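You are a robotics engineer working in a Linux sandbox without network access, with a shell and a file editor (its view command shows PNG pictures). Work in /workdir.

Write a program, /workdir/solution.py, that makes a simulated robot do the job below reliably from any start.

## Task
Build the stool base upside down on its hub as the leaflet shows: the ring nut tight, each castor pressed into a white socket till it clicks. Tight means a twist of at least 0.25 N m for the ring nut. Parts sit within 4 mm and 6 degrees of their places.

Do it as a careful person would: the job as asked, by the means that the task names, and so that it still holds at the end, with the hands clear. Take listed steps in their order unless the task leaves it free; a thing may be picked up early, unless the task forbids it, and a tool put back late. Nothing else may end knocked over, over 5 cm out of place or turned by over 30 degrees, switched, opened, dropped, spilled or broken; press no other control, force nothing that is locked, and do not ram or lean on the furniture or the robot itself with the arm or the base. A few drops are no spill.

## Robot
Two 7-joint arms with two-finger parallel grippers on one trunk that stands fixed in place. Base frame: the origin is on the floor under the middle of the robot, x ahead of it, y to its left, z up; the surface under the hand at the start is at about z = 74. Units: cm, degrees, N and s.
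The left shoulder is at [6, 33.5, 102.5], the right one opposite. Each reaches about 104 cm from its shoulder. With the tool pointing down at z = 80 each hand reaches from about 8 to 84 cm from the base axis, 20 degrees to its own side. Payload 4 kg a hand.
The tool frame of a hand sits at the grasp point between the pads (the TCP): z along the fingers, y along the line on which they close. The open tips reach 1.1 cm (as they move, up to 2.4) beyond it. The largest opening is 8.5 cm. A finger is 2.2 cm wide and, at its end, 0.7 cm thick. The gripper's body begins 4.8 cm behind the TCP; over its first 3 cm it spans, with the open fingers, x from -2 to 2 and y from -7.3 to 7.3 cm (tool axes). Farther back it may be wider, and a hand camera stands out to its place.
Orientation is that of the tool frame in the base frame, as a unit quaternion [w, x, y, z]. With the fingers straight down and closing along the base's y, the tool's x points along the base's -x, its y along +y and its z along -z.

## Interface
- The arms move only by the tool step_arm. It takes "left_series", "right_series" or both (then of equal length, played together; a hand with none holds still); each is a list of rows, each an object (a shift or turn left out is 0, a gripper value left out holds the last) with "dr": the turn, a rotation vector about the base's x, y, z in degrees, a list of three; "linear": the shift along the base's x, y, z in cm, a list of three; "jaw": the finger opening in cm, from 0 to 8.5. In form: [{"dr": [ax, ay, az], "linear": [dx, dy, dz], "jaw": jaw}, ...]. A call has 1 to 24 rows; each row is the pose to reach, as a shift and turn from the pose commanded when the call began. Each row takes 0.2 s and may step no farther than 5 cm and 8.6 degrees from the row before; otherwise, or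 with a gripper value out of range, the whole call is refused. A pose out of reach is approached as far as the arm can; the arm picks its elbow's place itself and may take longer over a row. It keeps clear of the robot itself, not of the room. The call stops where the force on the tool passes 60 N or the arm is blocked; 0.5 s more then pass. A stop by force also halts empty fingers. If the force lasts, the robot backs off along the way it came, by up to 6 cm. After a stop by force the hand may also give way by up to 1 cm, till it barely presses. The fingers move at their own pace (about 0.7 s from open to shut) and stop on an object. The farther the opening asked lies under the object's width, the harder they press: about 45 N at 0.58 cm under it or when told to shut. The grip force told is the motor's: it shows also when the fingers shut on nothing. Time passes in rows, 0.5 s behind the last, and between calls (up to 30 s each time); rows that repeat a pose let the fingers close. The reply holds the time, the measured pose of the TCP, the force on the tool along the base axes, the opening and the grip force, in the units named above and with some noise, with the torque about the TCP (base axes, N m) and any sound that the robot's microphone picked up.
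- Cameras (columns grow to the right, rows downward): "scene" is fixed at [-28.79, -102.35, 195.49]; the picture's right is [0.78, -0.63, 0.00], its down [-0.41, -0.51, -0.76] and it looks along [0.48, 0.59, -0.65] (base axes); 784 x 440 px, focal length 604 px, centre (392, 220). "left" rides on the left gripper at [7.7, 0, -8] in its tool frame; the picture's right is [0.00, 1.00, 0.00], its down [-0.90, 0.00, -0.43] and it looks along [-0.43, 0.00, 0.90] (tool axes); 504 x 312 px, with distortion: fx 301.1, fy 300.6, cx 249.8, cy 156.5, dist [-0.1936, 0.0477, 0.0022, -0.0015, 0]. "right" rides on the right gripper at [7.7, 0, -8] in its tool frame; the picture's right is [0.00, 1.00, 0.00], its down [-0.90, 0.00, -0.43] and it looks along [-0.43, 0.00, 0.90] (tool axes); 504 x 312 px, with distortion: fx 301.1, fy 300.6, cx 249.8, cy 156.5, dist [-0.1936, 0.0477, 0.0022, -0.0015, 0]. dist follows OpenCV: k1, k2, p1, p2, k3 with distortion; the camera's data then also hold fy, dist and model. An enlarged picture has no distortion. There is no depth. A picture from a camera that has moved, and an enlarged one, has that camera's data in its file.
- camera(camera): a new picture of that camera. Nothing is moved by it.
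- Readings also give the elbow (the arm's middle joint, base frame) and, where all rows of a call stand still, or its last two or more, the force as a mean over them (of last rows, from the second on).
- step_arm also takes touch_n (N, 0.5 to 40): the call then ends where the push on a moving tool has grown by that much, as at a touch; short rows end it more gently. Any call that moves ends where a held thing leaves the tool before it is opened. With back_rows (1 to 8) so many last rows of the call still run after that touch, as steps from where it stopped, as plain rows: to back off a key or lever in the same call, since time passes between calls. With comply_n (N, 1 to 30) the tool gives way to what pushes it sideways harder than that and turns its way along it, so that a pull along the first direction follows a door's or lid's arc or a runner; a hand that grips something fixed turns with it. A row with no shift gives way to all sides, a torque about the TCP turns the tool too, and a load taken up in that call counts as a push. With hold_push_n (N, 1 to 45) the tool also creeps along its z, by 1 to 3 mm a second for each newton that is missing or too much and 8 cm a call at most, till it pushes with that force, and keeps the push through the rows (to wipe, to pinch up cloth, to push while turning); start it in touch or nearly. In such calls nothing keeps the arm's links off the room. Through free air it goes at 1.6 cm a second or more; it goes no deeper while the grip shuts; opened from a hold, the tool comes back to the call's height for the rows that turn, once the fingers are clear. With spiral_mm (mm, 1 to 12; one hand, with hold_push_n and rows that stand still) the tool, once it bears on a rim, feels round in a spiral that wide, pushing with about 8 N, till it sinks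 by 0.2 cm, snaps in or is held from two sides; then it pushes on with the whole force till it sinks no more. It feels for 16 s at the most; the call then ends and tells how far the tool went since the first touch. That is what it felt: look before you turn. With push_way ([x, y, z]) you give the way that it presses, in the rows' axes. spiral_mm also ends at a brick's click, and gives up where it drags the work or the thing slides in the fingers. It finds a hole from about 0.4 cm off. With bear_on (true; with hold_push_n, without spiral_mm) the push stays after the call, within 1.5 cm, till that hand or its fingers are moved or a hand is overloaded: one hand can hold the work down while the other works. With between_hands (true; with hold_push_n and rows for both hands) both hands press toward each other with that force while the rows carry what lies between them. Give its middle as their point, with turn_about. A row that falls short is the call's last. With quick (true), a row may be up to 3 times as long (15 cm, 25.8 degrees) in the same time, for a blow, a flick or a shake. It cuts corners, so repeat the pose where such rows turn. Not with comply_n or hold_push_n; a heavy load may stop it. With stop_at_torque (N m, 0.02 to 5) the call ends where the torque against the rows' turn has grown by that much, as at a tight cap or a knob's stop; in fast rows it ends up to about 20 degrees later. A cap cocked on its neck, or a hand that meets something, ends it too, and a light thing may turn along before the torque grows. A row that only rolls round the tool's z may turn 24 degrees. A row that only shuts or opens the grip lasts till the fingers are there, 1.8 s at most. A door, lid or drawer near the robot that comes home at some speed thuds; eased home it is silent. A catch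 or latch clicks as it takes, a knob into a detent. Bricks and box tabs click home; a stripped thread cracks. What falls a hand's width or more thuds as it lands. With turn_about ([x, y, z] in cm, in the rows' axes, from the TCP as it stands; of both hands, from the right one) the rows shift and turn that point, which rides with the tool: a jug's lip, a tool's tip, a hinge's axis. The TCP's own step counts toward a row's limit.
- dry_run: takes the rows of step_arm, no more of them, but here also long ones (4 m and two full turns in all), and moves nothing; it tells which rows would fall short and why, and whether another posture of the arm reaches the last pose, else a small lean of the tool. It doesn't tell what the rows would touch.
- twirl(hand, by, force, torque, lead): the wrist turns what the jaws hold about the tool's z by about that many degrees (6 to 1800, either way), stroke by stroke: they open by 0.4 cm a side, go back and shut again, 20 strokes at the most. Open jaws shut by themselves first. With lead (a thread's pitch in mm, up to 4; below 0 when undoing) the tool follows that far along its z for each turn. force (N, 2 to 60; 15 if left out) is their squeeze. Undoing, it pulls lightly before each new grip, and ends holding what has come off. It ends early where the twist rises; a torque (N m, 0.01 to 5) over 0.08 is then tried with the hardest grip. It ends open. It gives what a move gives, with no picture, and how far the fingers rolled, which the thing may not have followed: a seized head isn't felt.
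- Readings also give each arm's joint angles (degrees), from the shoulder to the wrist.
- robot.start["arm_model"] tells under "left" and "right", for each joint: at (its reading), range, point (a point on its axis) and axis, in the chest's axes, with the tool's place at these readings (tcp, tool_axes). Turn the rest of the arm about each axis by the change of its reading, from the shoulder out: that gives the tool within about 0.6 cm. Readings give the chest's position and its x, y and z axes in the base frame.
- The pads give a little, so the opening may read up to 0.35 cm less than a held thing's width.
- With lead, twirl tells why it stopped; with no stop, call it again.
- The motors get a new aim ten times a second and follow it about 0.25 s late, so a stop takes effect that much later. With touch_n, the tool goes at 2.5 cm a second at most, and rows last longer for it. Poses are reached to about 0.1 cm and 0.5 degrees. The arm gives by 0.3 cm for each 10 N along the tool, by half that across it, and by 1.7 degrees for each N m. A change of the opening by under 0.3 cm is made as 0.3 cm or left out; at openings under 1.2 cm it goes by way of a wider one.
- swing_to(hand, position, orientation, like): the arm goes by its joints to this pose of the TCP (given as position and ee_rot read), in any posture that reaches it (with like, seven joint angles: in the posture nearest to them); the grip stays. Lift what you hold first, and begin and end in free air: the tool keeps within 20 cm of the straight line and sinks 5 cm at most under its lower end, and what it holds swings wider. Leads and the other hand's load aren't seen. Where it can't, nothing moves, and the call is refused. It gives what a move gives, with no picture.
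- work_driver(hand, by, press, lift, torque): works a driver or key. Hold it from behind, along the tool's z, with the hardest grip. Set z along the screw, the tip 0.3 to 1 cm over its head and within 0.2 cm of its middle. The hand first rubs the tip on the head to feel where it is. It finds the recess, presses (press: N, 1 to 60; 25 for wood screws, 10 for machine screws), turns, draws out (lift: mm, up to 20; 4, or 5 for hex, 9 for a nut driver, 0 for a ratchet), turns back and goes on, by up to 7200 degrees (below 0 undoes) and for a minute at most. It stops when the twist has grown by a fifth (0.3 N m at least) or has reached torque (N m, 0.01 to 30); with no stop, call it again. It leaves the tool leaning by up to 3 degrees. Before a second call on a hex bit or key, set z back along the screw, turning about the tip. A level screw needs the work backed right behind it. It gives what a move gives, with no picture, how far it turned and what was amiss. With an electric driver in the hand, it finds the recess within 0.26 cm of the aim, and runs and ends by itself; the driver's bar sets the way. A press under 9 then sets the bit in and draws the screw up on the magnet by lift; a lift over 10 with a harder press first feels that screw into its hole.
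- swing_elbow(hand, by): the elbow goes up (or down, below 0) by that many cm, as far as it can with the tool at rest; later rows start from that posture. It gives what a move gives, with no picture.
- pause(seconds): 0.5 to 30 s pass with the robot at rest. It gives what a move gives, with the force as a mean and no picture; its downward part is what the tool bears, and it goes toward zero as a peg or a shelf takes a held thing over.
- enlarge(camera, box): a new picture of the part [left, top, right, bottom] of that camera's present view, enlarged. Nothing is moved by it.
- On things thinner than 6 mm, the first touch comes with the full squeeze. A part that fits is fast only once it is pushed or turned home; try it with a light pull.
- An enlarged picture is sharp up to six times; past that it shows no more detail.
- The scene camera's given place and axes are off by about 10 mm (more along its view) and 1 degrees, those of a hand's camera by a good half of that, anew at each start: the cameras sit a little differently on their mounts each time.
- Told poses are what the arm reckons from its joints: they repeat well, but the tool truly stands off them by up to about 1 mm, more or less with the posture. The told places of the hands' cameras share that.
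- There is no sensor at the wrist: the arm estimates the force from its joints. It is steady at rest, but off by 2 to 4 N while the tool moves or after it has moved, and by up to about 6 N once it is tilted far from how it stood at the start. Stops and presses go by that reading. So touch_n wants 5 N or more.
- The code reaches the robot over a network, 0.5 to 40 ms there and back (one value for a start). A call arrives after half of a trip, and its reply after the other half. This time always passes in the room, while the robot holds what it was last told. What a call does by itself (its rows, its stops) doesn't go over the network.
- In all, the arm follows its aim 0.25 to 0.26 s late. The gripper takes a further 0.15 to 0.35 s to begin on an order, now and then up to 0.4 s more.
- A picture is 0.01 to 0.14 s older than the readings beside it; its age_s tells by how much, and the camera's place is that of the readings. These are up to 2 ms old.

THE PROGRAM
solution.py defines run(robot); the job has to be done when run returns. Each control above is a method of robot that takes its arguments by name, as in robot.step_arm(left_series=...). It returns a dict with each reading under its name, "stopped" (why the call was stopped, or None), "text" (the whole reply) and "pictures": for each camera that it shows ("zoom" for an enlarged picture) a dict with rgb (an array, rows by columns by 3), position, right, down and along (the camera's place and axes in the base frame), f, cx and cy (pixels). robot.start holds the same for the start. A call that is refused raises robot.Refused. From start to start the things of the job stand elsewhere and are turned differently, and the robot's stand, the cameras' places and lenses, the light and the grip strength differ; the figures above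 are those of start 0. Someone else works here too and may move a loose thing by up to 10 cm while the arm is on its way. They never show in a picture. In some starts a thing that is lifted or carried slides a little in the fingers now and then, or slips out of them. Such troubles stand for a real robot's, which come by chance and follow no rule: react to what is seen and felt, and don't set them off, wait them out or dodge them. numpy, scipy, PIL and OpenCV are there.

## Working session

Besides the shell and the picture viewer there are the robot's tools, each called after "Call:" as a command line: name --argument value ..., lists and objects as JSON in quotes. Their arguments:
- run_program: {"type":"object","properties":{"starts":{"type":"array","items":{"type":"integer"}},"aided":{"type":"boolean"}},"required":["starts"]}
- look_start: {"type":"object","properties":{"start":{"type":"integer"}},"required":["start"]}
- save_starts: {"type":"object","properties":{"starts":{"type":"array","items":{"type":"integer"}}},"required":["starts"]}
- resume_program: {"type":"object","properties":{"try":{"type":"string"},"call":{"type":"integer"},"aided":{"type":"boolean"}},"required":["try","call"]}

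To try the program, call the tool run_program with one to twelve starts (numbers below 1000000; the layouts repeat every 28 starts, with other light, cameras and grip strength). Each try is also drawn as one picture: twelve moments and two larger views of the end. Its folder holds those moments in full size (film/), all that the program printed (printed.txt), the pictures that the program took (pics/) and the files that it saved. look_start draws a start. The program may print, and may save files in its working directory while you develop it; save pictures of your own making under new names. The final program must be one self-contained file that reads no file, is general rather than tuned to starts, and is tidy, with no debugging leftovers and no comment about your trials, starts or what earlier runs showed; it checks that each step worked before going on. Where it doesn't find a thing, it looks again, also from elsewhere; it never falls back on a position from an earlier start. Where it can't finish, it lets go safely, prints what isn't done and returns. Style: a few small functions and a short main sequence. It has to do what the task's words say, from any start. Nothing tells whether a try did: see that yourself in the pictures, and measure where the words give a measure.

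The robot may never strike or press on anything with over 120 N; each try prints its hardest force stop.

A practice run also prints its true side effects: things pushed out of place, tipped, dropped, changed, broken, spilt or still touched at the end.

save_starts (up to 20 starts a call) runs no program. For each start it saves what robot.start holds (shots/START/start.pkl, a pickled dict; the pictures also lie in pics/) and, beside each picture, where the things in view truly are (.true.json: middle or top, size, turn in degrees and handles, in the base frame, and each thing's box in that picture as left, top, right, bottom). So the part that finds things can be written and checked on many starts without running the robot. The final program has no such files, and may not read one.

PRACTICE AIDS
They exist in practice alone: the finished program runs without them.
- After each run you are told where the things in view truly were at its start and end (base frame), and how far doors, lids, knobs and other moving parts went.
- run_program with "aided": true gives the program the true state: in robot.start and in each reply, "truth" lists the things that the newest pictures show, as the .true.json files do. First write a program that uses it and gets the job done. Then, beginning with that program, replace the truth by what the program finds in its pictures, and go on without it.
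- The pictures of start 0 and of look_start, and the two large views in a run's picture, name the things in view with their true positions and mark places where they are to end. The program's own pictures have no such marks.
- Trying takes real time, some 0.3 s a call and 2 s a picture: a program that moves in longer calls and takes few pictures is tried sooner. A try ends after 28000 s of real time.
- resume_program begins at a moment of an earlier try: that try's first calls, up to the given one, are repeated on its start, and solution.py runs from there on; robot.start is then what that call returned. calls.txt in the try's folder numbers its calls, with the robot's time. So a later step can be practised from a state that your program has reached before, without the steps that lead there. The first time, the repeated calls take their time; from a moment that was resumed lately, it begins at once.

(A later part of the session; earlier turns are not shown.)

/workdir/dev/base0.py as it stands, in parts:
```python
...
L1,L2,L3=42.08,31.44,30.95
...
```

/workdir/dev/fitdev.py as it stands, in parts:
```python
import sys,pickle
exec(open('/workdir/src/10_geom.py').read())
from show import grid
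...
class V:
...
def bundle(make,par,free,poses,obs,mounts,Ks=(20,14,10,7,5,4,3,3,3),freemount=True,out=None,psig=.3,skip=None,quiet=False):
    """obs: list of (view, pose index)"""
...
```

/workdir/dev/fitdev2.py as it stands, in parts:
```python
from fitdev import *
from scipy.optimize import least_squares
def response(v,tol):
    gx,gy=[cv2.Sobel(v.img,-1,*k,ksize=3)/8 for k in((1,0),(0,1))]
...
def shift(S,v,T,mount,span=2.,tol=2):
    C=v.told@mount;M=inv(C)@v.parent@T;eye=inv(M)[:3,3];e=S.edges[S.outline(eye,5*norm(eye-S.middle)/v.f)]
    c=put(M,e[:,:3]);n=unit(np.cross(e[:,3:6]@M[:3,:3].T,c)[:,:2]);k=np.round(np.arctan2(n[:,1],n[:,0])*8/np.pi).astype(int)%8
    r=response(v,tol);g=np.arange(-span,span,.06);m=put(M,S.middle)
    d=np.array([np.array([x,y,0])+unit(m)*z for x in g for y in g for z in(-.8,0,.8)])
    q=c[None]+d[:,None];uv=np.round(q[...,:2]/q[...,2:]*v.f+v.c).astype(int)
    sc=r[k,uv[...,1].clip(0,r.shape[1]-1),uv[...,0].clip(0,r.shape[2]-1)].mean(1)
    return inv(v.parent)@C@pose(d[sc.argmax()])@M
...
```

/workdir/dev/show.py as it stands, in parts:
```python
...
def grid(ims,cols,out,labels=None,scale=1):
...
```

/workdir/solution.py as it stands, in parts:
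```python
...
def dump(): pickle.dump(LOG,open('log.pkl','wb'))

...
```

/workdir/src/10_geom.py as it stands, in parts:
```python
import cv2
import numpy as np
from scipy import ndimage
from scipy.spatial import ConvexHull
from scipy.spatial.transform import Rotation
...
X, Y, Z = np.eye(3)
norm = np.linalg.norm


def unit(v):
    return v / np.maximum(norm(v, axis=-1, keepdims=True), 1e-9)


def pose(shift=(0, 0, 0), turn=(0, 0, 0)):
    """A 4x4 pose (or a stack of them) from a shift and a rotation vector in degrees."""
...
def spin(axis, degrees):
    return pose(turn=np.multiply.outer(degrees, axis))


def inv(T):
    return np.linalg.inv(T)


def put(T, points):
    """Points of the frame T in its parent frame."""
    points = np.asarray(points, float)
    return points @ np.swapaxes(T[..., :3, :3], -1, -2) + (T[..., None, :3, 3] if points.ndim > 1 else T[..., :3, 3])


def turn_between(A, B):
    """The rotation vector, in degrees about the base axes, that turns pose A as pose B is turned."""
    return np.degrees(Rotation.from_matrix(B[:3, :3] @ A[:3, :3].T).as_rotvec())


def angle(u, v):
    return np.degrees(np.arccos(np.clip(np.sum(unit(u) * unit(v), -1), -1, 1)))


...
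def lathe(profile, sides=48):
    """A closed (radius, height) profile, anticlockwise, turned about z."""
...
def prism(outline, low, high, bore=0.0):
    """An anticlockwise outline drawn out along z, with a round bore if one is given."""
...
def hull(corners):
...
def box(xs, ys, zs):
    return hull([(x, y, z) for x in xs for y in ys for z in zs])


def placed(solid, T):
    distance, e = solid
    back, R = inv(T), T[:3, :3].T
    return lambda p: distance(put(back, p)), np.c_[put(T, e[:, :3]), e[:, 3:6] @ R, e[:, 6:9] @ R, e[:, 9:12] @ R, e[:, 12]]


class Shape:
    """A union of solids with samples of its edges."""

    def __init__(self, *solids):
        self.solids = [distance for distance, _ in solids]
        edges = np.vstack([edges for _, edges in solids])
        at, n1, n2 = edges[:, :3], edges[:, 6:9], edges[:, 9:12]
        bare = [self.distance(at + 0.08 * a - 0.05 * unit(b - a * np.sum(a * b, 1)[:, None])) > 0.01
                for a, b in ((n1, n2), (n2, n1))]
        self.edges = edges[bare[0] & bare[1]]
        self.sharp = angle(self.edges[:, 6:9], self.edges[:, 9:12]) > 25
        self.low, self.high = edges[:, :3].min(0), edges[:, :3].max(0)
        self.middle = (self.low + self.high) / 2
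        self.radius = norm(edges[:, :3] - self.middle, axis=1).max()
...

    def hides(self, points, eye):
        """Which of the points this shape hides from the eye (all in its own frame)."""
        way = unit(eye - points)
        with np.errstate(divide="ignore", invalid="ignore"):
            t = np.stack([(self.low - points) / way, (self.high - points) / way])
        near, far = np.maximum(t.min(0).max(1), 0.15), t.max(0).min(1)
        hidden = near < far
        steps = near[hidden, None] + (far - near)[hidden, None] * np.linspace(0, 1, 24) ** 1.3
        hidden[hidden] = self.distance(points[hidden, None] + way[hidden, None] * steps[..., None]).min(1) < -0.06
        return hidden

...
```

View /workdir/v/a.png

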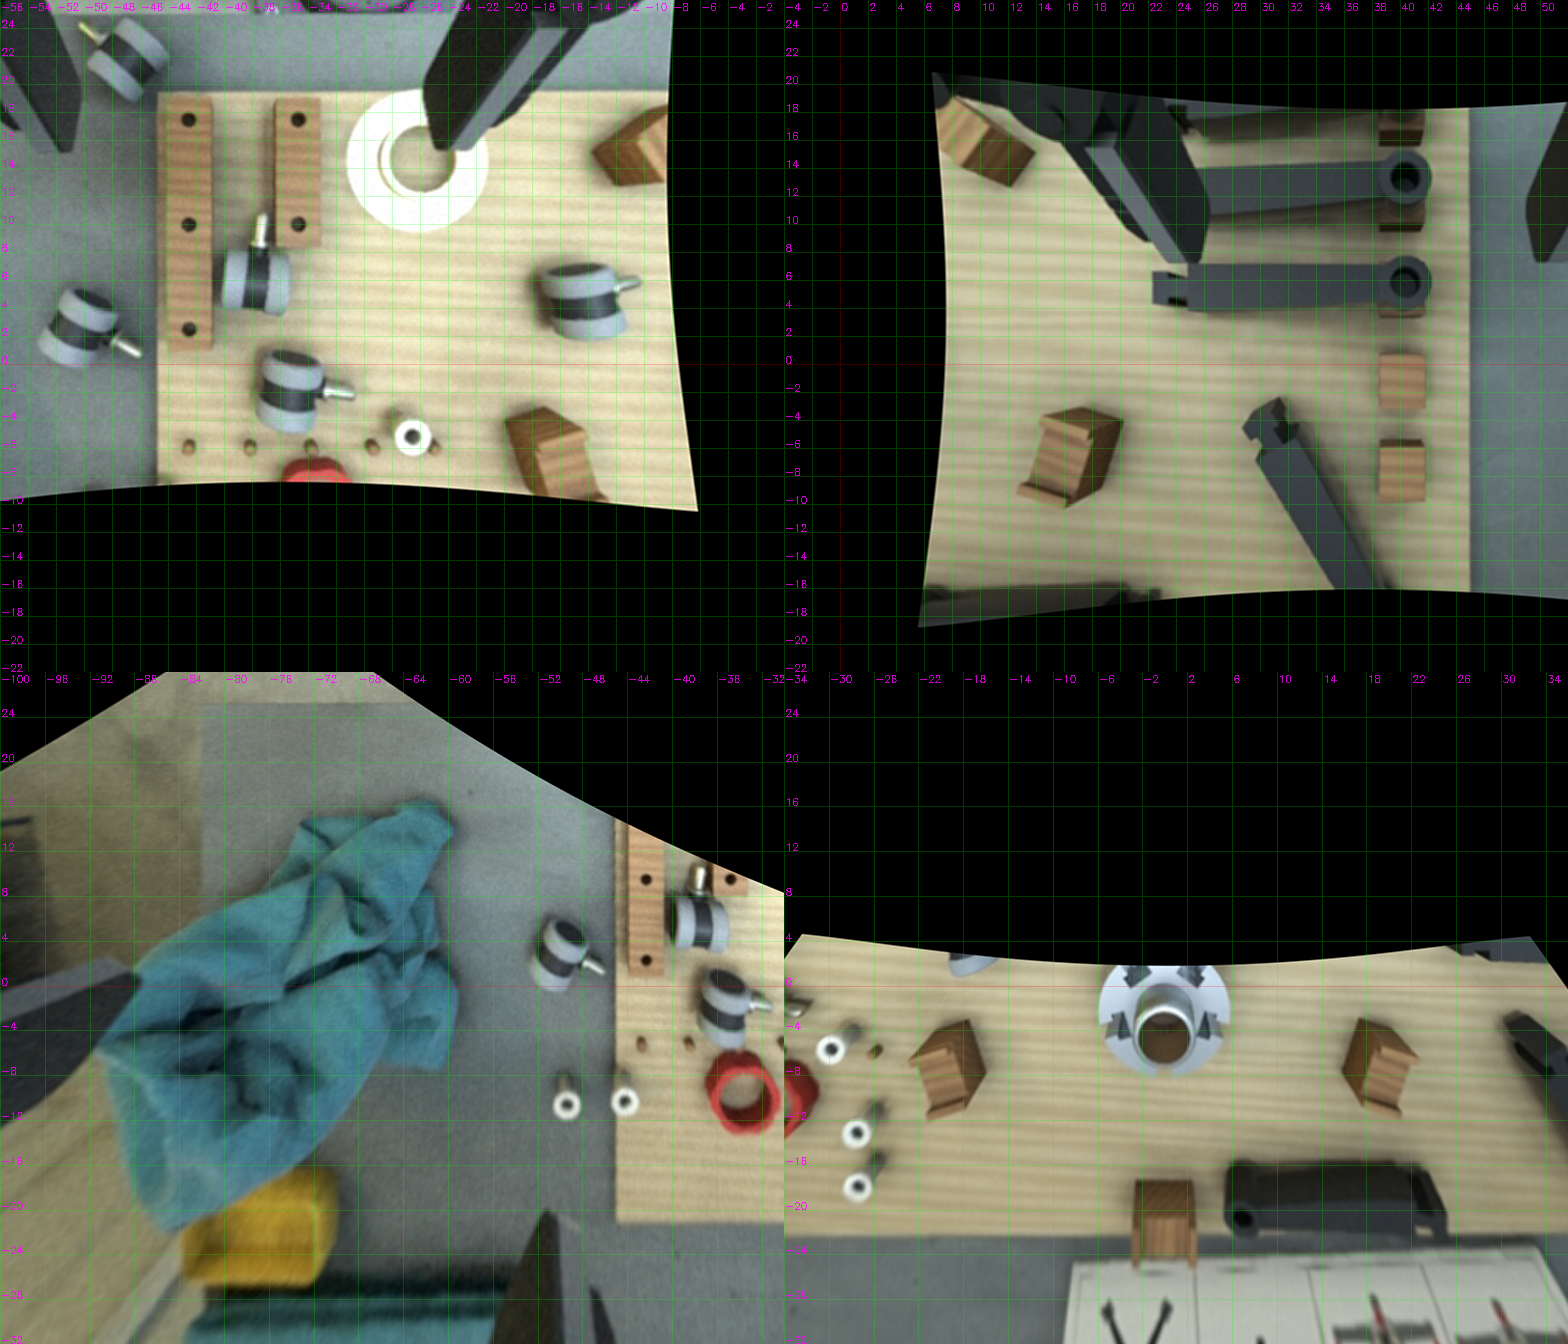

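```bash
cd /workdir/dev; cat > fit_fix.py <<'EOF'
from fitdev2 import *
import inspect
mounts=pickle.load(open('mounts1.pkl','rb'))
L=pickle.load(open('../runs/007_start1/log.pkl','rb'))
H=pose([67.46,12,74.9])
def cradle(r=19.,a=1.5,b=2.3,h=3.3,c=.6,k=.9):
    return Shape(box((r-a,r+a),(-b,b),(0,h)),box((r-a,r+a),(b-c,b),(h-.1,h+k)),box((r-a,r+a),(c-b,-b),(h-.1,h+k)))
def bars(x0=-18.6,x1=-1.1,x2=-8.6,y1=-42.4,y2=-34.9,w=1.5,h=1.8,hx=-17.2,dx=7.2,r=.55):
    hole=lambda x,y: placed(lathe([(r,h-.5),(r+.3,h-.5),(r+.3,h+.04),(r,h+.04)]),pose([x,y,0]))
    return Shape(box((x0,x1),(y1-w,y1+w),(0,h)),box((x0,x2),(y2-w,y2+w),(0,h)))
def rack(x=.95,y=40,a=1.8,b=1.5,h=2.6): return Shape(*[box((x+6.1*k-a,x+6.1*k+a),(y-b,y+b),(0,h)) for k in(0,1)])
def nut(r0=3.05,r1=.16,ri=2.32,h=1.8,r2=0.):
    a=np.radians(np.arange(0,360,5));r=r0+r1*np.cos(6*a)+r2*np.cos(12*a)
    return Shape(prism(np.c_[r*np.cos(a),r*np.sin(a)],0,h,ri),lathe([(ri,0),(ri+.2,0),(ri+.2,h),(ri,h)]))
out=[]
for f,T,idx in((cradle,H@spin(Z,144),[1,3,5,7]),(bars,H,[21,23,25,27]),(rack,H,[9,11,13]),(nut,pose([76.7,-21.8,74.9]),[29,31,33,35])):
    par={k:v.default for k,v in inspect.signature(f).parameters.items()};S=f();vs=[V(L[i]) for i in idx]
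    if f is nut: T=shift(S,vs[0],T,mounts['right'],1.5)
    P=[T]
    par,ims=bundle(f,par,list(par),P,[(v,0) for v in vs],mounts,Ks=(20,20,15,15,12,10,10,8,7,6,6,5,5,4,4),out=True,freemount=False,quiet=True);print({k:round(float(v),2) for k,v in par.items()})
    print((inv(T)@P[0]@pose(S.middle))[:3,3]-S.middle,turn_between(T,P[0]),P[0][:3,3])
    out+=ims[:3]
grid(out,4,'../v/a.png',scale=.36)
EOF
python3 fit_fix.py
```

```text
{'r': 19.0, 'a': 1.57, 'b': 2.58, 'h': 3.16, 'c': 0.69, 'k': 0.68}
[0.015 0.047 0.147] [-0.296 -0.229  0.002] [67.429 11.961 75.166]
{'x0': -18.44, 'x1': -1.44, 'x2': -8.42, 'y1': -42.3, 'y2': -35.0, 'w': 1.5, 'h': 2.03, 'hx': -17.2, 'dx': 7.2, 'r': 0.55}
[ 0.001 -0.14   0.198] [-0.075 -0.038  0.144] [67.364 11.883 75.054]
{'x': 0.95, 'y': 40.0, 'a': 1.78, 'b': 1.45, 'h': 2.77}
[ 0.028 -0.009 -0.069] [2.857 0.254 0.162] [67.591 12.094 72.855]
{'r0': 3.07, 'r1': -0.03, 'ri': 2.35, 'h': 1.76, 'r2': 0.02}
[ 0.059 -0.017 -0.075] [-0.386  0.945  2.47 ] [ 77.124 -21.756  75.001]
```

View /workdir/v/a.png

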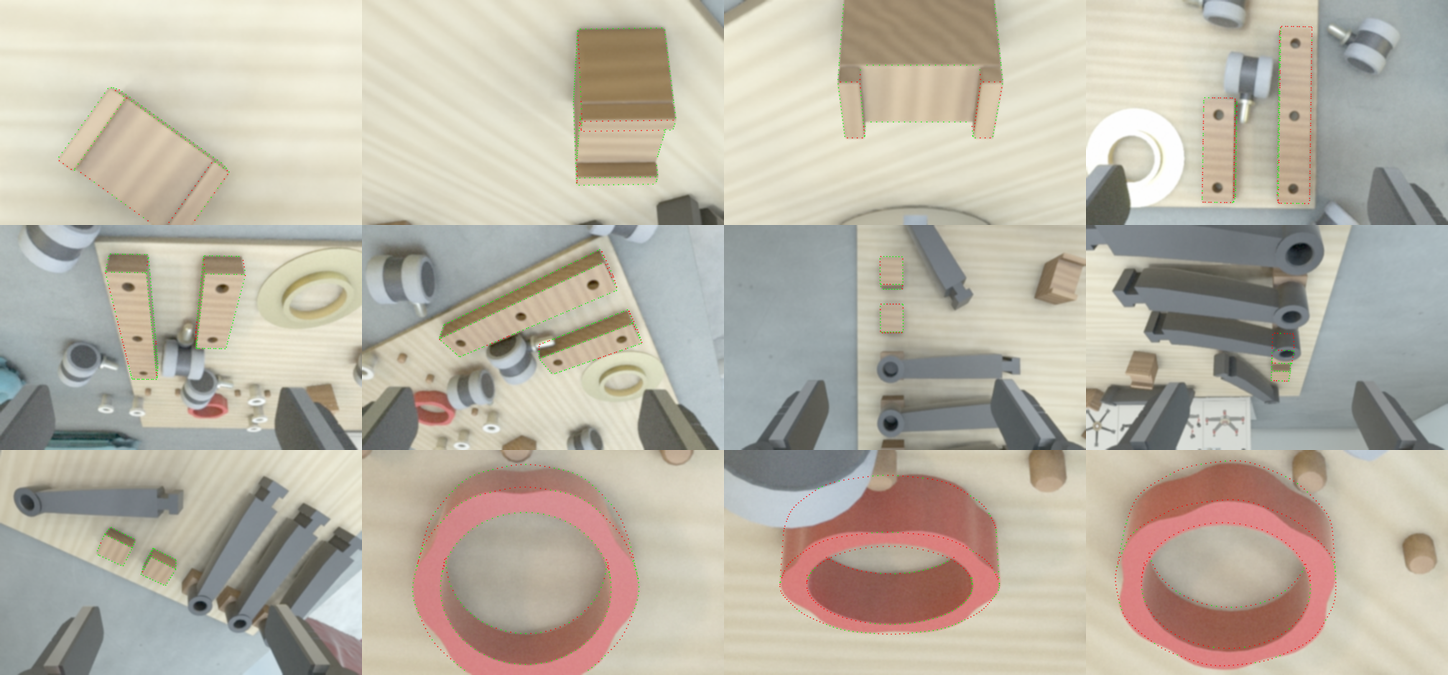

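```bash
cd /workdir/dev; sed -i 's/pose(\[76.7,-21.8,74.9\])/pose([77.1,-21.75,74.9],[0,0,30])/; s/^for f,T,idx in((cradle.*(nut,/for f,T,idx in((nut,/; s/\[29,31,33,35\])):/[29,33,35]),):/; s/r0=3.05,r1=.16/r0=2.97,r1=.13/; s/Ks=(20,20,15,15,12,10,10,8/Ks=(12,12,12,10,10,8/' fit_fix.py; python3 fit_fix.py
```

```text
{'r0': 3.0, 'r1': 0.12, 'ri': 2.34, 'h': 1.79, 'r2': -0.03}
[-0.039  0.026  0.112] [-0.345  0.877  2.777] [ 77.094 -21.752  75.037]
```

```bash
cd /workdir; python3 - <<'EOF'
s=open('src/10_geom.py').read()
s=s.replace("import cv2\n","from functools import cached_property, lru_cache\n\nimport cv2\n").replace("from scipy.spatial import ConvexHull","from scipy.optimize import least_squares\nfrom scipy.spatial import ConvexHull")
s=s.replace("norm = np.linalg.norm\n","norm, inv = np.linalg.norm, np.linalg.inv\nrandom = np.random.default_rng(0)\n").replace("def inv(T):\n    return np.linalg.inv(T)\n\n\n","")
s=s.replace('''    """A union of solids with samples of its edges."""

    def __init__(self, *solids):
        self.solids = [distance for distance, _ in solids]
''','''    """A union of solids, each with its colour, with samples of its edges and faces."""

    def __init__(self, *solids, colours=("any",), grain=0.35):
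        self.solids, self.grain = [distance for distance, _ in solids], grain
        self.colours = np.resize([COLOURS.index(c) for c in colours], len(solids))
''')
s=s.replace('''    def hides(self''','''    @cached_property
    def skin(self):
        """Points all over the surface, their normals and their colours."""
        count = int(np.clip(np.prod(self.high - self.low + 1) / self.grain ** 3 * 3, 6000, 60000))
        p = random.uniform(self.low - 0.5, self.high + 0.5, (count, 3))
        for _ in range(3):
            normal = unit(np.stack([self.distance(p + d) - self.distance(p - d) for d in 0.06 * np.eye(3)], 1))
            p = p - normal * self.distance(p)[:, None]
        i = np.flatnonzero(abs(self.distance(p)) < 0.03)
        i = i[np.unique(np.round(p[i] / self.grain), axis=0, return_index=True)[1]]
        return p[i], normal[i], self.colours[np.argmin([distance(p[i]) for distance in self.solids], axis=0)]

    def hides(self''')
s=s.replace("class Shape:",'COLOURS = ("any", "black", "grey", "white", "red", "brass")\n\n\nclass Shape:')
open('src/10_geom.py','w').write(s)
EOF
cat > src/20_parts.py <<'EOF'
# ---------------------------------------------------------------- the kit, its jig and the gripper

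BOARD, TABLE = -4.1, -5.0       # heights in the hub's frame, which sits in the middle of its slotted face
TENON, BOSS = 3.04, np.array([16.0, 0, 2.43])   # radius of a seated leg's tip; the mouth of its bore, in its frame
WHEEL = np.array([1.29, 0, 2.7])                # a castor's axle, from the underside of its stem's collar


def disc(radius, low, high, bore=0.0):
    return lathe([(bore, low), (radius, low), (radius, high), (bore, high)])


def hub_shape():
    arc = np.radians(np.linspace(6.7, 65.3, 11))
    slot = [(4.06, -0.61), (4.06, -1.07), (3.02, -1.07), (3.02, 1.07), (4.06, 1.07), (4.06, 0.61)]
    fifth = np.pad(np.vstack([slot, 5.2 * np.c_[np.cos(arc), np.sin(arc)]]), ((0, 0), (0, 1)))
    distance, edges = prism(put(spin(Z, 72 * np.arange(5)), fifth).reshape(-1, 3)[:, :2], BOARD, 0)
    return Shape((distance, edges[edges[:, 2] > -3.2]),
                 lathe([(1.86, -0.2), (2.29, -0.2), (2.29, 2.86), (2.05, 3.1), (1.86, 3.1)]))


def leg_shape():
    def section(x, half, top, low):
        rim = ((half, top), (half, (top + 2 * low) / 3), (0.68 * half, low + 0.1), (0, low))
        return [(x, side * y, z) for side in (-1, 1) for y, z in rim]
    head = [(x, side * y, z) for side in (-1, 1) for x, y, z in
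            ((0, 1.03, 0), (1, 1.03, 0), (0, 1.03, -3.1), (1, 1.03, -3.1), (0.1, 0.9, -3.36), (0.9, 0.9, -3.36))]
    knee = section(4.85, 1.5, 0.255, -3.22)
    boss = lathe([(0, -3.18), (1.3, -3.18), (1.545, -2.88), (1.545, 0), (0.93, 0), (0.83, -0.1), (0.83, -2.2), (0, -2.2)])
    return Shape(hull(head), box((0.9, 2.35), (-0.58, 0.58), (-3.36, 0)), hull(section(2.25, 1.5, 0, -3.36) + knee),
                 hull(knee + section(15.1, 1.08, 2.24, -0.54)), placed(boss, pose(BOSS)), colours=("black",), grain=0.45)


def nut_shape():
    a = np.radians(np.arange(0, 360, 5))
    r = 3.0 + 0.12 * np.cos(6 * a) - 0.03 * np.cos(12 * a)
    return Shape(prism(np.c_[r * np.cos(a), r * np.sin(a)], -0.9, 0.9, 2.34), disc(2.6, -0.9, 0.9, 2.34), colours=("red",))


def castor_shape():
    axle = pose(WHEEL, (90, 0, 0))
    tyre = lathe([(1.55, 0.71), (2.0, 0.71), (2.0, 1.93), (1.83, 2.1), (1.55, 2.1)])
    stem = lathe([(0, -1.9), (0.37, -1.9), (0.52, -1.6), (0.52, 0), (0.9, 0), (0.9, 0.32), (0, 0.32)])
    return Shape(placed(tyre, axle), placed(tyre, axle @ spin(X, 180)), placed(disc(1.56, -2.13, 2.13), axle),
                 placed(disc(1.8, -0.8, 0.8), axle), disc(0.71, 0.3, 2.9), stem,
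                 colours=("grey", "grey", "black", "black", "black", "any"))


SHAPES = {
    "hub": hub_shape(), "leg": leg_shape(), "nut": nut_shape(), "castor": castor_shape(),
    "plate": Shape(lathe([(2.33, 0), (5, 0), (5, 0.25), (2.83, 0.25), (2.83, 1.12), (2.33, 1.12)], 64), colours=("brass",)),
    "socket": Shape(lathe([(0.54, -1.99), (0.69, -1.99), (0.8, -1.82), (0.8, 0), (1.15, 0), (1.15, 0.41), (0.54, 0.41)]),
                    colours=("white",), grain=0.25),
}


def jig():
    """The fixed things on and round the board, as (shape, pose in the hub's frame)."""
    cradle = Shape(box((-1.6, 1.6), (-2.6, 2.6), (0, 3.3)), box((-1.6, 1.6), (1.9, 2.6), (0, 4)),
                   box((-1.6, 1.6), (-2.6, -1.9), (0, 4)))
    block, peg = Shape(box((-1.8, 1.8), (-1.5, 1.5), (0, 2.7))), Shape(disc(0.45, 0, 1.1))
    rails = [Shape(box((-18.5, end), (y - 1.5, y + 1.5), (0, 2.2))) for end, y in ((-1.5, -42.4), (-8.5, -35.1))]
    on_board = [(cradle, spin(Z, 72 * k) @ pose((19, 0, 0))) for k in range(5)] + [(rail, pose()) for rail in rails]
    on_board += [(block, pose((6.1 * k - 17.25, 40, 0))) for k in range(5)]
    on_board += [(peg, pose((6, 4.35 * k - 42.5, 0))) for k in range(5)]
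    return [(shape, pose(BOARD * Z) @ T) for shape, T in on_board]


def tip_reach(gap):
    """How far the finger tips stand beyond the TCP at this opening."""
    return np.sqrt(5.7 ** 2 - (gap / 2 - 0.5) ** 2) - 3.25


def finger_corners(gap):
    """The corners of the convex pieces of both fingers, in the tool's frame."""
    y, tip = gap / 2, tip_reach(gap)
    elbow_y, elbow_z = 6.3 + 0.12 * gap, -6.6 - 0.25 * gap
    pad = [(x * w, y + d, tip + z) for x in (-1, 1) for d in (0, 0.65) for w, z in ((0.8, 0), (1.1, -0.3), (1.1, -3.75))]
    back = [(x, y + d, tip + z) for x in (-0.75, 0.75) for d, z in ((0.6, -0.65), (1.15, -0.65), (1.3, -1.1), (1.3, -4), (0.6, -4))]
    knuckle = [(x, y + d, tip + z) for x in (-1.5, 1.5) for d, z in ((0.1, -3.9), (1.5, -3.9), (3.1, -4.7), (3.1, -5.6), (0.1, -5.6))]
    links = [(x, *yz) for x in (-1.95, 1.95) for yz in
             ((y + 0.1, tip - 5.6), (y + 3.1, tip - 5.3), (elbow_y, elbow_z), (elbow_y - 1, elbow_z - 0.8), (0.5, -8))]
    return [np.array(piece) * (1, side, 1) for side in (-1, 1) for piece in (pad, back, knuckle, links)]


@lru_cache(None)
def hand_points(gap):
    """Points all over the gripper, its camera and the wrist, in the tool's frame."""
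    fingers = Shape(*map(hull, finger_corners(gap)), grain=0.55).skin[0]
    return np.vstack([fingers[(fingers[:, 2] > -3.5) | (np.arange(len(fingers)) % 3 == 0)], WRIST.skin[0]])


WRIST = Shape(box((-1.5, 1.5), (-4.2, 4.2), (-10.5, -4.8)), disc(3.8, -20, -10.4), disc(4.8, -35.5, -20),
              box((-5.5, -3.1), (-1.7, 1.7), (-12, -8.4)), box((3.7, 7.8), (-4.6, 4.6), (-16.5, -14)),
              hull([(x, y, z) for y in (-1.7, 1.7) for x, z in ((6.4, -9.6), (8.9, -8.5), (9.9, -10.7), (7.7, -11.8), (3.7, -12.4))]),
              grain=1.5)


EOF
cat > src/30_arm.py <<'EOF'
# ---------------------------------------------------------------- arm kinematics

UPPER, FORE, HAND = 42.08, 31.44, 30.95
JOINT_RANGE = np.array([175, 126, 175, 145, 175, 117, 175])
DOWN = np.diag([-1.0, 1, -1, 1])        # fingers down, camera on the robot's side
LENS = np.array([[0, -0.9024, -0.431, 7.7], [1, 0, 0, 0], [0, -0.431, 0.9024, -8], [0, 0, 0, 1]])
LENS_TILT = 25.5


def tool_pose(at, heading=0.0, lean=0.0):
    """The fingers at a place, leaning from the vertical toward a heading; the camera is on the other side."""
    return pose(at) @ spin(Z, heading) @ spin(Y, -np.asarray(lean)) @ DOWN


def postures(side, T, swivels=(0, -20, 20, -45, 45)):
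    """For tool poses (n, 4, 4): joint angles (n, k, 7) and how far each posture is from a limit, in degrees."""
    tx, tz = T[:, None, :3, 0], T[:, None, :3, 2]
    to_wrist = T[:, None, :3, 3] - HAND * tz - (6, 33 * side, 102.5)
    far, way = norm(to_wrist, axis=-1, keepdims=True), unit(to_wrist)
    along = (UPPER ** 2 - FORE ** 2 + far ** 2) / (2 * far)
    up, swivel = unit(Z - way[..., 2:] * way), np.radians(swivels)[:, None]
    out = np.cos(swivel) * up + np.sin(swivel) * np.cross(way, up)
    elbow = along * way + np.sqrt(np.maximum(UPPER ** 2 - along ** 2, 0.1)) * out
    links = [np.broadcast_to(Z, elbow.shape), unit(elbow), unit(to_wrist - elbow), np.broadcast_to(tz, elbow.shape)]
    hinges = [Y] + [unit(np.cross(a, b)) for a, b in zip(links, links[1:])] + [np.cross(tx, tz)]
    q = []
    for i, link in enumerate(links):
        roll = np.arctan2(np.sum(np.cross(hinges[i], hinges[i + 1]) * link, -1), np.sum(hinges[i] * hinges[i + 1], -1))
        q += [np.degrees(roll) * side * (-1 if i == 0 else 1)] + [angle(link, after) for after in links[i + 1:i + 2]]
    q = np.stack(q, -1)
    q = (np.concatenate([q, q * (1, 1, 1, 1, 1, -1, 1) + (0, 0, 0, 0, 180, 0, 180)], 1) + 180) % 360 - 180
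    slack = np.minimum((JOINT_RANGE - abs(q)).min(-1), 5 * (UPPER + FORE - far[..., 0]))
    return q, np.minimum(slack, 90 - q[..., 1])


def forward(model, q):
    """The tool's poses, in the chest's frame, at joint angles (n, 7)."""
    T = np.eye(4)
    for at, point, axis, angles in zip(model["at"], model["point"], model["axis"], q.T):
        T = T @ pose(point) @ spin(np.array(axis), angles - at) @ pose(-np.array(point))
    return T @ np.r_[np.c_[np.transpose(model["tool_axes"]), model["tcp"]], [[0, 0, 0, 1]]]


EOF
cat > dev/e5.py <<'EOF'
import pickle,time
LOG=[]
def rd(r,n):
    T=np.eye(4);q=r[n+'_ee_rot'];T[:3,:3]=Rotation.from_quat([*q[1:],q[0]]).as_matrix();T[:3,3]=r[n+'_position'];return T
def run(robot):
    t0=time.time()
    def swing(n,T):
        q,s=postures(1 if n=='left' else -1,T[None]);i=(np.minimum(s[0],15)-np.tile([0,2,2,5,5],2)).argmax();x=Rotation.from_matrix(T[:3,:3]).as_quat()
        if s[0,i]<2: print('unreachable',n,T[:3,3],s.max())
        r=robot.swing_to(hand=n,position=list(T[:3,3]),orientation=[x[3],*x[:3]],like=list(q[0,i]))
        if abs(q[0,i]-r[n+'_joint angles']).max()>15: print(n,q[0,i].round(),r[n+'_joint angles'])
        return r
    def viewpose(pt,d,head,el): 
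        T=tool_pose((0,0,0),head,el-LENS_TILT);C=T@LENS;return pose(np.array(pt)-d*C[:3,2]-C[:3,3])@T
    def shot(n,r,tag,boxes):
        pics=[]
        for b in boxes:
            e=robot.enlarge(camera=n,box=b);p=dict(e['pictures']['zoom']);p['rgb']=cv2.imencode('.png',p['rgb'])[1];pics.append(p)
        LOG.append(dict(tag=tag,hand=n,T=rd(r,n),gap=r[n+'_finger_gap'],pics=pics))
    TILES=[[0,0,262,162],[242,0,504,162],[0,150,262,312],[242,150,504,312]]
    tr=robot.start['truth'];ys=[t['centre'][1] for t in tr if t['name']=='stool leg' and t['tilt']==0 and t['yaw']==90];y0=np.median(ys)-32.8
    hub=np.array([67.5,y0,79.])
    for n,s in(('left',1),('right',-1)):
        r=swing(n,tool_pose((42,s*24,112),-s*25,10));shot(n,r,'find',TILES)
    for n,o,s in(('right','left',-1),('left','right',1)):
        swing(o,tool_pose((36,-s*50,112),0,10))
        for head,el,d in((-s*25,42,27),(-s*100,22,30),(-s*200,8,27)):
            r=swing(n,viewpose(hub,d,head,el));shot(n,r,'hub',[[126,78,378,234]]);shot(n,r,'hubw',[[0,0,504,312]])
        c=hub+[-2,s*30,-3]
        for dy,head,el,d in((0,180,0,40),(s*8,s*75,32,44),(0,-s*40,32,44)):
            r=swing(n,viewpose(c+[0,dy,0],d,head,el));shot(n,r,'survey',TILES)
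    pickle.dump((LOG,tr),open('log.pkl','wb'))
    print(time.time()-t0)
EOF
cat src/10_geom.py src/20_parts.py src/30_arm.py dev/e5.py > solution.py; python3 - <<'EOF'
import time;t=time.time()
exec(open('/workdir/solution.py').read());print(time.time()-t)
d=pickle.load(open('/workdir/shots/0/start.pkl','rb'))
for n,s in(('left',1),('right',-1)):
    T=tool_pose((60,10*s,90),40,20);q,sl=postures(s,T[None]);F=pose(d['chest position'])@forward(d['arm_model'][n],q[0]);print(sl.round(),norm(F[:,:3,3]-T[:3,3],axis=1).round(1),[norm(turn_between(f,T)).round(1) for f in F][:3])
t=time.time();print(len(hand_points(5.0)),time.time()-t,{k:(len(v.edges),len(v.skin[0])) for k,v in SHAPES.items()},time.time()-t)
EOF
```

```text
0.6142411231994629
[[50. 47. 47. 38. 38. 18. 39. -4. 38. 25.]] [0.2 0.6 0.7 1.2 1.2 0.1 0.6 0.6 1.2 1.2] [np.float64(0.0), np.float64(0.0), np.float64(0.0)]
[[24. 47. -3. 42. 17.  7. 36. 17. 42. 42.]] [0.1 0.7 0.7 1.3 1.3 0.1 0.7 0.7 1.3 1.3] [np.float64(0.0), np.float64(0.0), np.float64(0.0)]
1287 0.24748992919921875 {'hub': (3267, 3965), 'leg': (2258, 1226), 'nut': (1560, 865), 'castor': (2759, 986), 'plate': (1600, 1397), 'socket': (1536, 504)} 0.6736738681793213
```

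Call:
run_program --starts '[15]' --aided true

```text
start 15: the program crashed; ended at 74 s after 40 calls; force stops 0; side effects: none; picture: runs/008_start15/film.png
truly, at the start (base frame, cm): stool leg middle [46.6, 23.7, 76.5], turned 118.0 degrees; white socket middle [67.0, -38.3, 76.1], turned -118.0 degrees; stool leg middle [56.3, 24.8, 77.8], turned 90.0 degrees; white socket middle [65.4, -44.6, 76.1], turned -155.0 degrees; stool leg middle [62.4, 24.8, 77.8], turned 90.0 degrees; white socket middle [77.8, -43.0, 76.1], turned -30.0 degrees; stool leg middle [68.5, 24.8, 77.8], turned 90.0 degrees; white socket middle [56.1, -23.0, 76.1], turned -137.0 degrees; stool leg middle [84.7, 14.2, 76.8], turned 58.0 degrees; white socket middle [52.6, -57.2, 75.2], turned -84.0 degrees; clamp plate middle [54.5, -32.8, 75.4], turned -90.0 degrees; stool castor middle [78.5, -54.8, 76.2], turned -96.0 degrees; stool castor middle [55.3, -46.9, 77.0], turned 81.0 degrees; stool castor middle [58.7, -55.2, 76.0], turned -165.0 degrees; stool castor middle [58.8, -43.2, 78.4], turned 0.0 degrees; stool castor middle [45.2, -22.5, 76.1], turned -129.0 degrees
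truly, at the end (base frame, cm): stool leg middle [46.6, 23.7, 76.5], turned 118.0 degrees; white socket middle [67.0, -38.3, 76.1], turned -118.0 degrees; stool leg middle [56.3, 24.8, 77.8], turned 90.0 degrees; white socket middle [65.4, -44.6, 76.1], turned -155.0 degrees; stool leg middle [62.4, 24.8, 77.8], turned 90.0 degrees; white socket middle [77.8, -43.0, 76.1], turned -30.0 degrees; stool leg middle [68.5, 24.8, 77.8], turned 90.0 degrees; white socket middle [56.1, -23.0, 76.1], turned -137.0 degrees; stool leg middle [84.7, 14.2, 76.8], turned 58.0 degrees; white socket middle [52.6, -57.2, 75.2], turned -84.0 degrees; clamp plate middle [54.5, -32.8, 75.4], turned -90.0 degrees; stool castor middle [78.5, -54.8, 76.2], turned -96.0 degrees; stool castor middle [55.3, -46.9, 77.0], turned 81.0 degrees; stool castor middle [58.7, -55.2, 76.0], turned -165.0 degrees; stool castor middle [58.8, -43.2, 78.4], turned 0.0 degrees; stool castor middle [45.2, -22.5, 76.1], turned -129.0 degrees
unreachable left [68.20430438 -4.0056914  98.35571074] -21.46038446585905
Traceback (most recent call last):
  File "solution.py", line 357, in run
    r=swing(n,viewpose(hub,d,head,el));shot(n,r,'hub',[[126,78,378,234]]);shot(n,r,'hubw',[[0,0,504,312]])
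  File "solution.py", line 339, in swing
    r=robot.swing_to(hand=n,position=list(T[:3,3]),orientation=[x[3],*x[:3]],like=list(q[0,i]))
Refused: it found no way there; nothing moved
```

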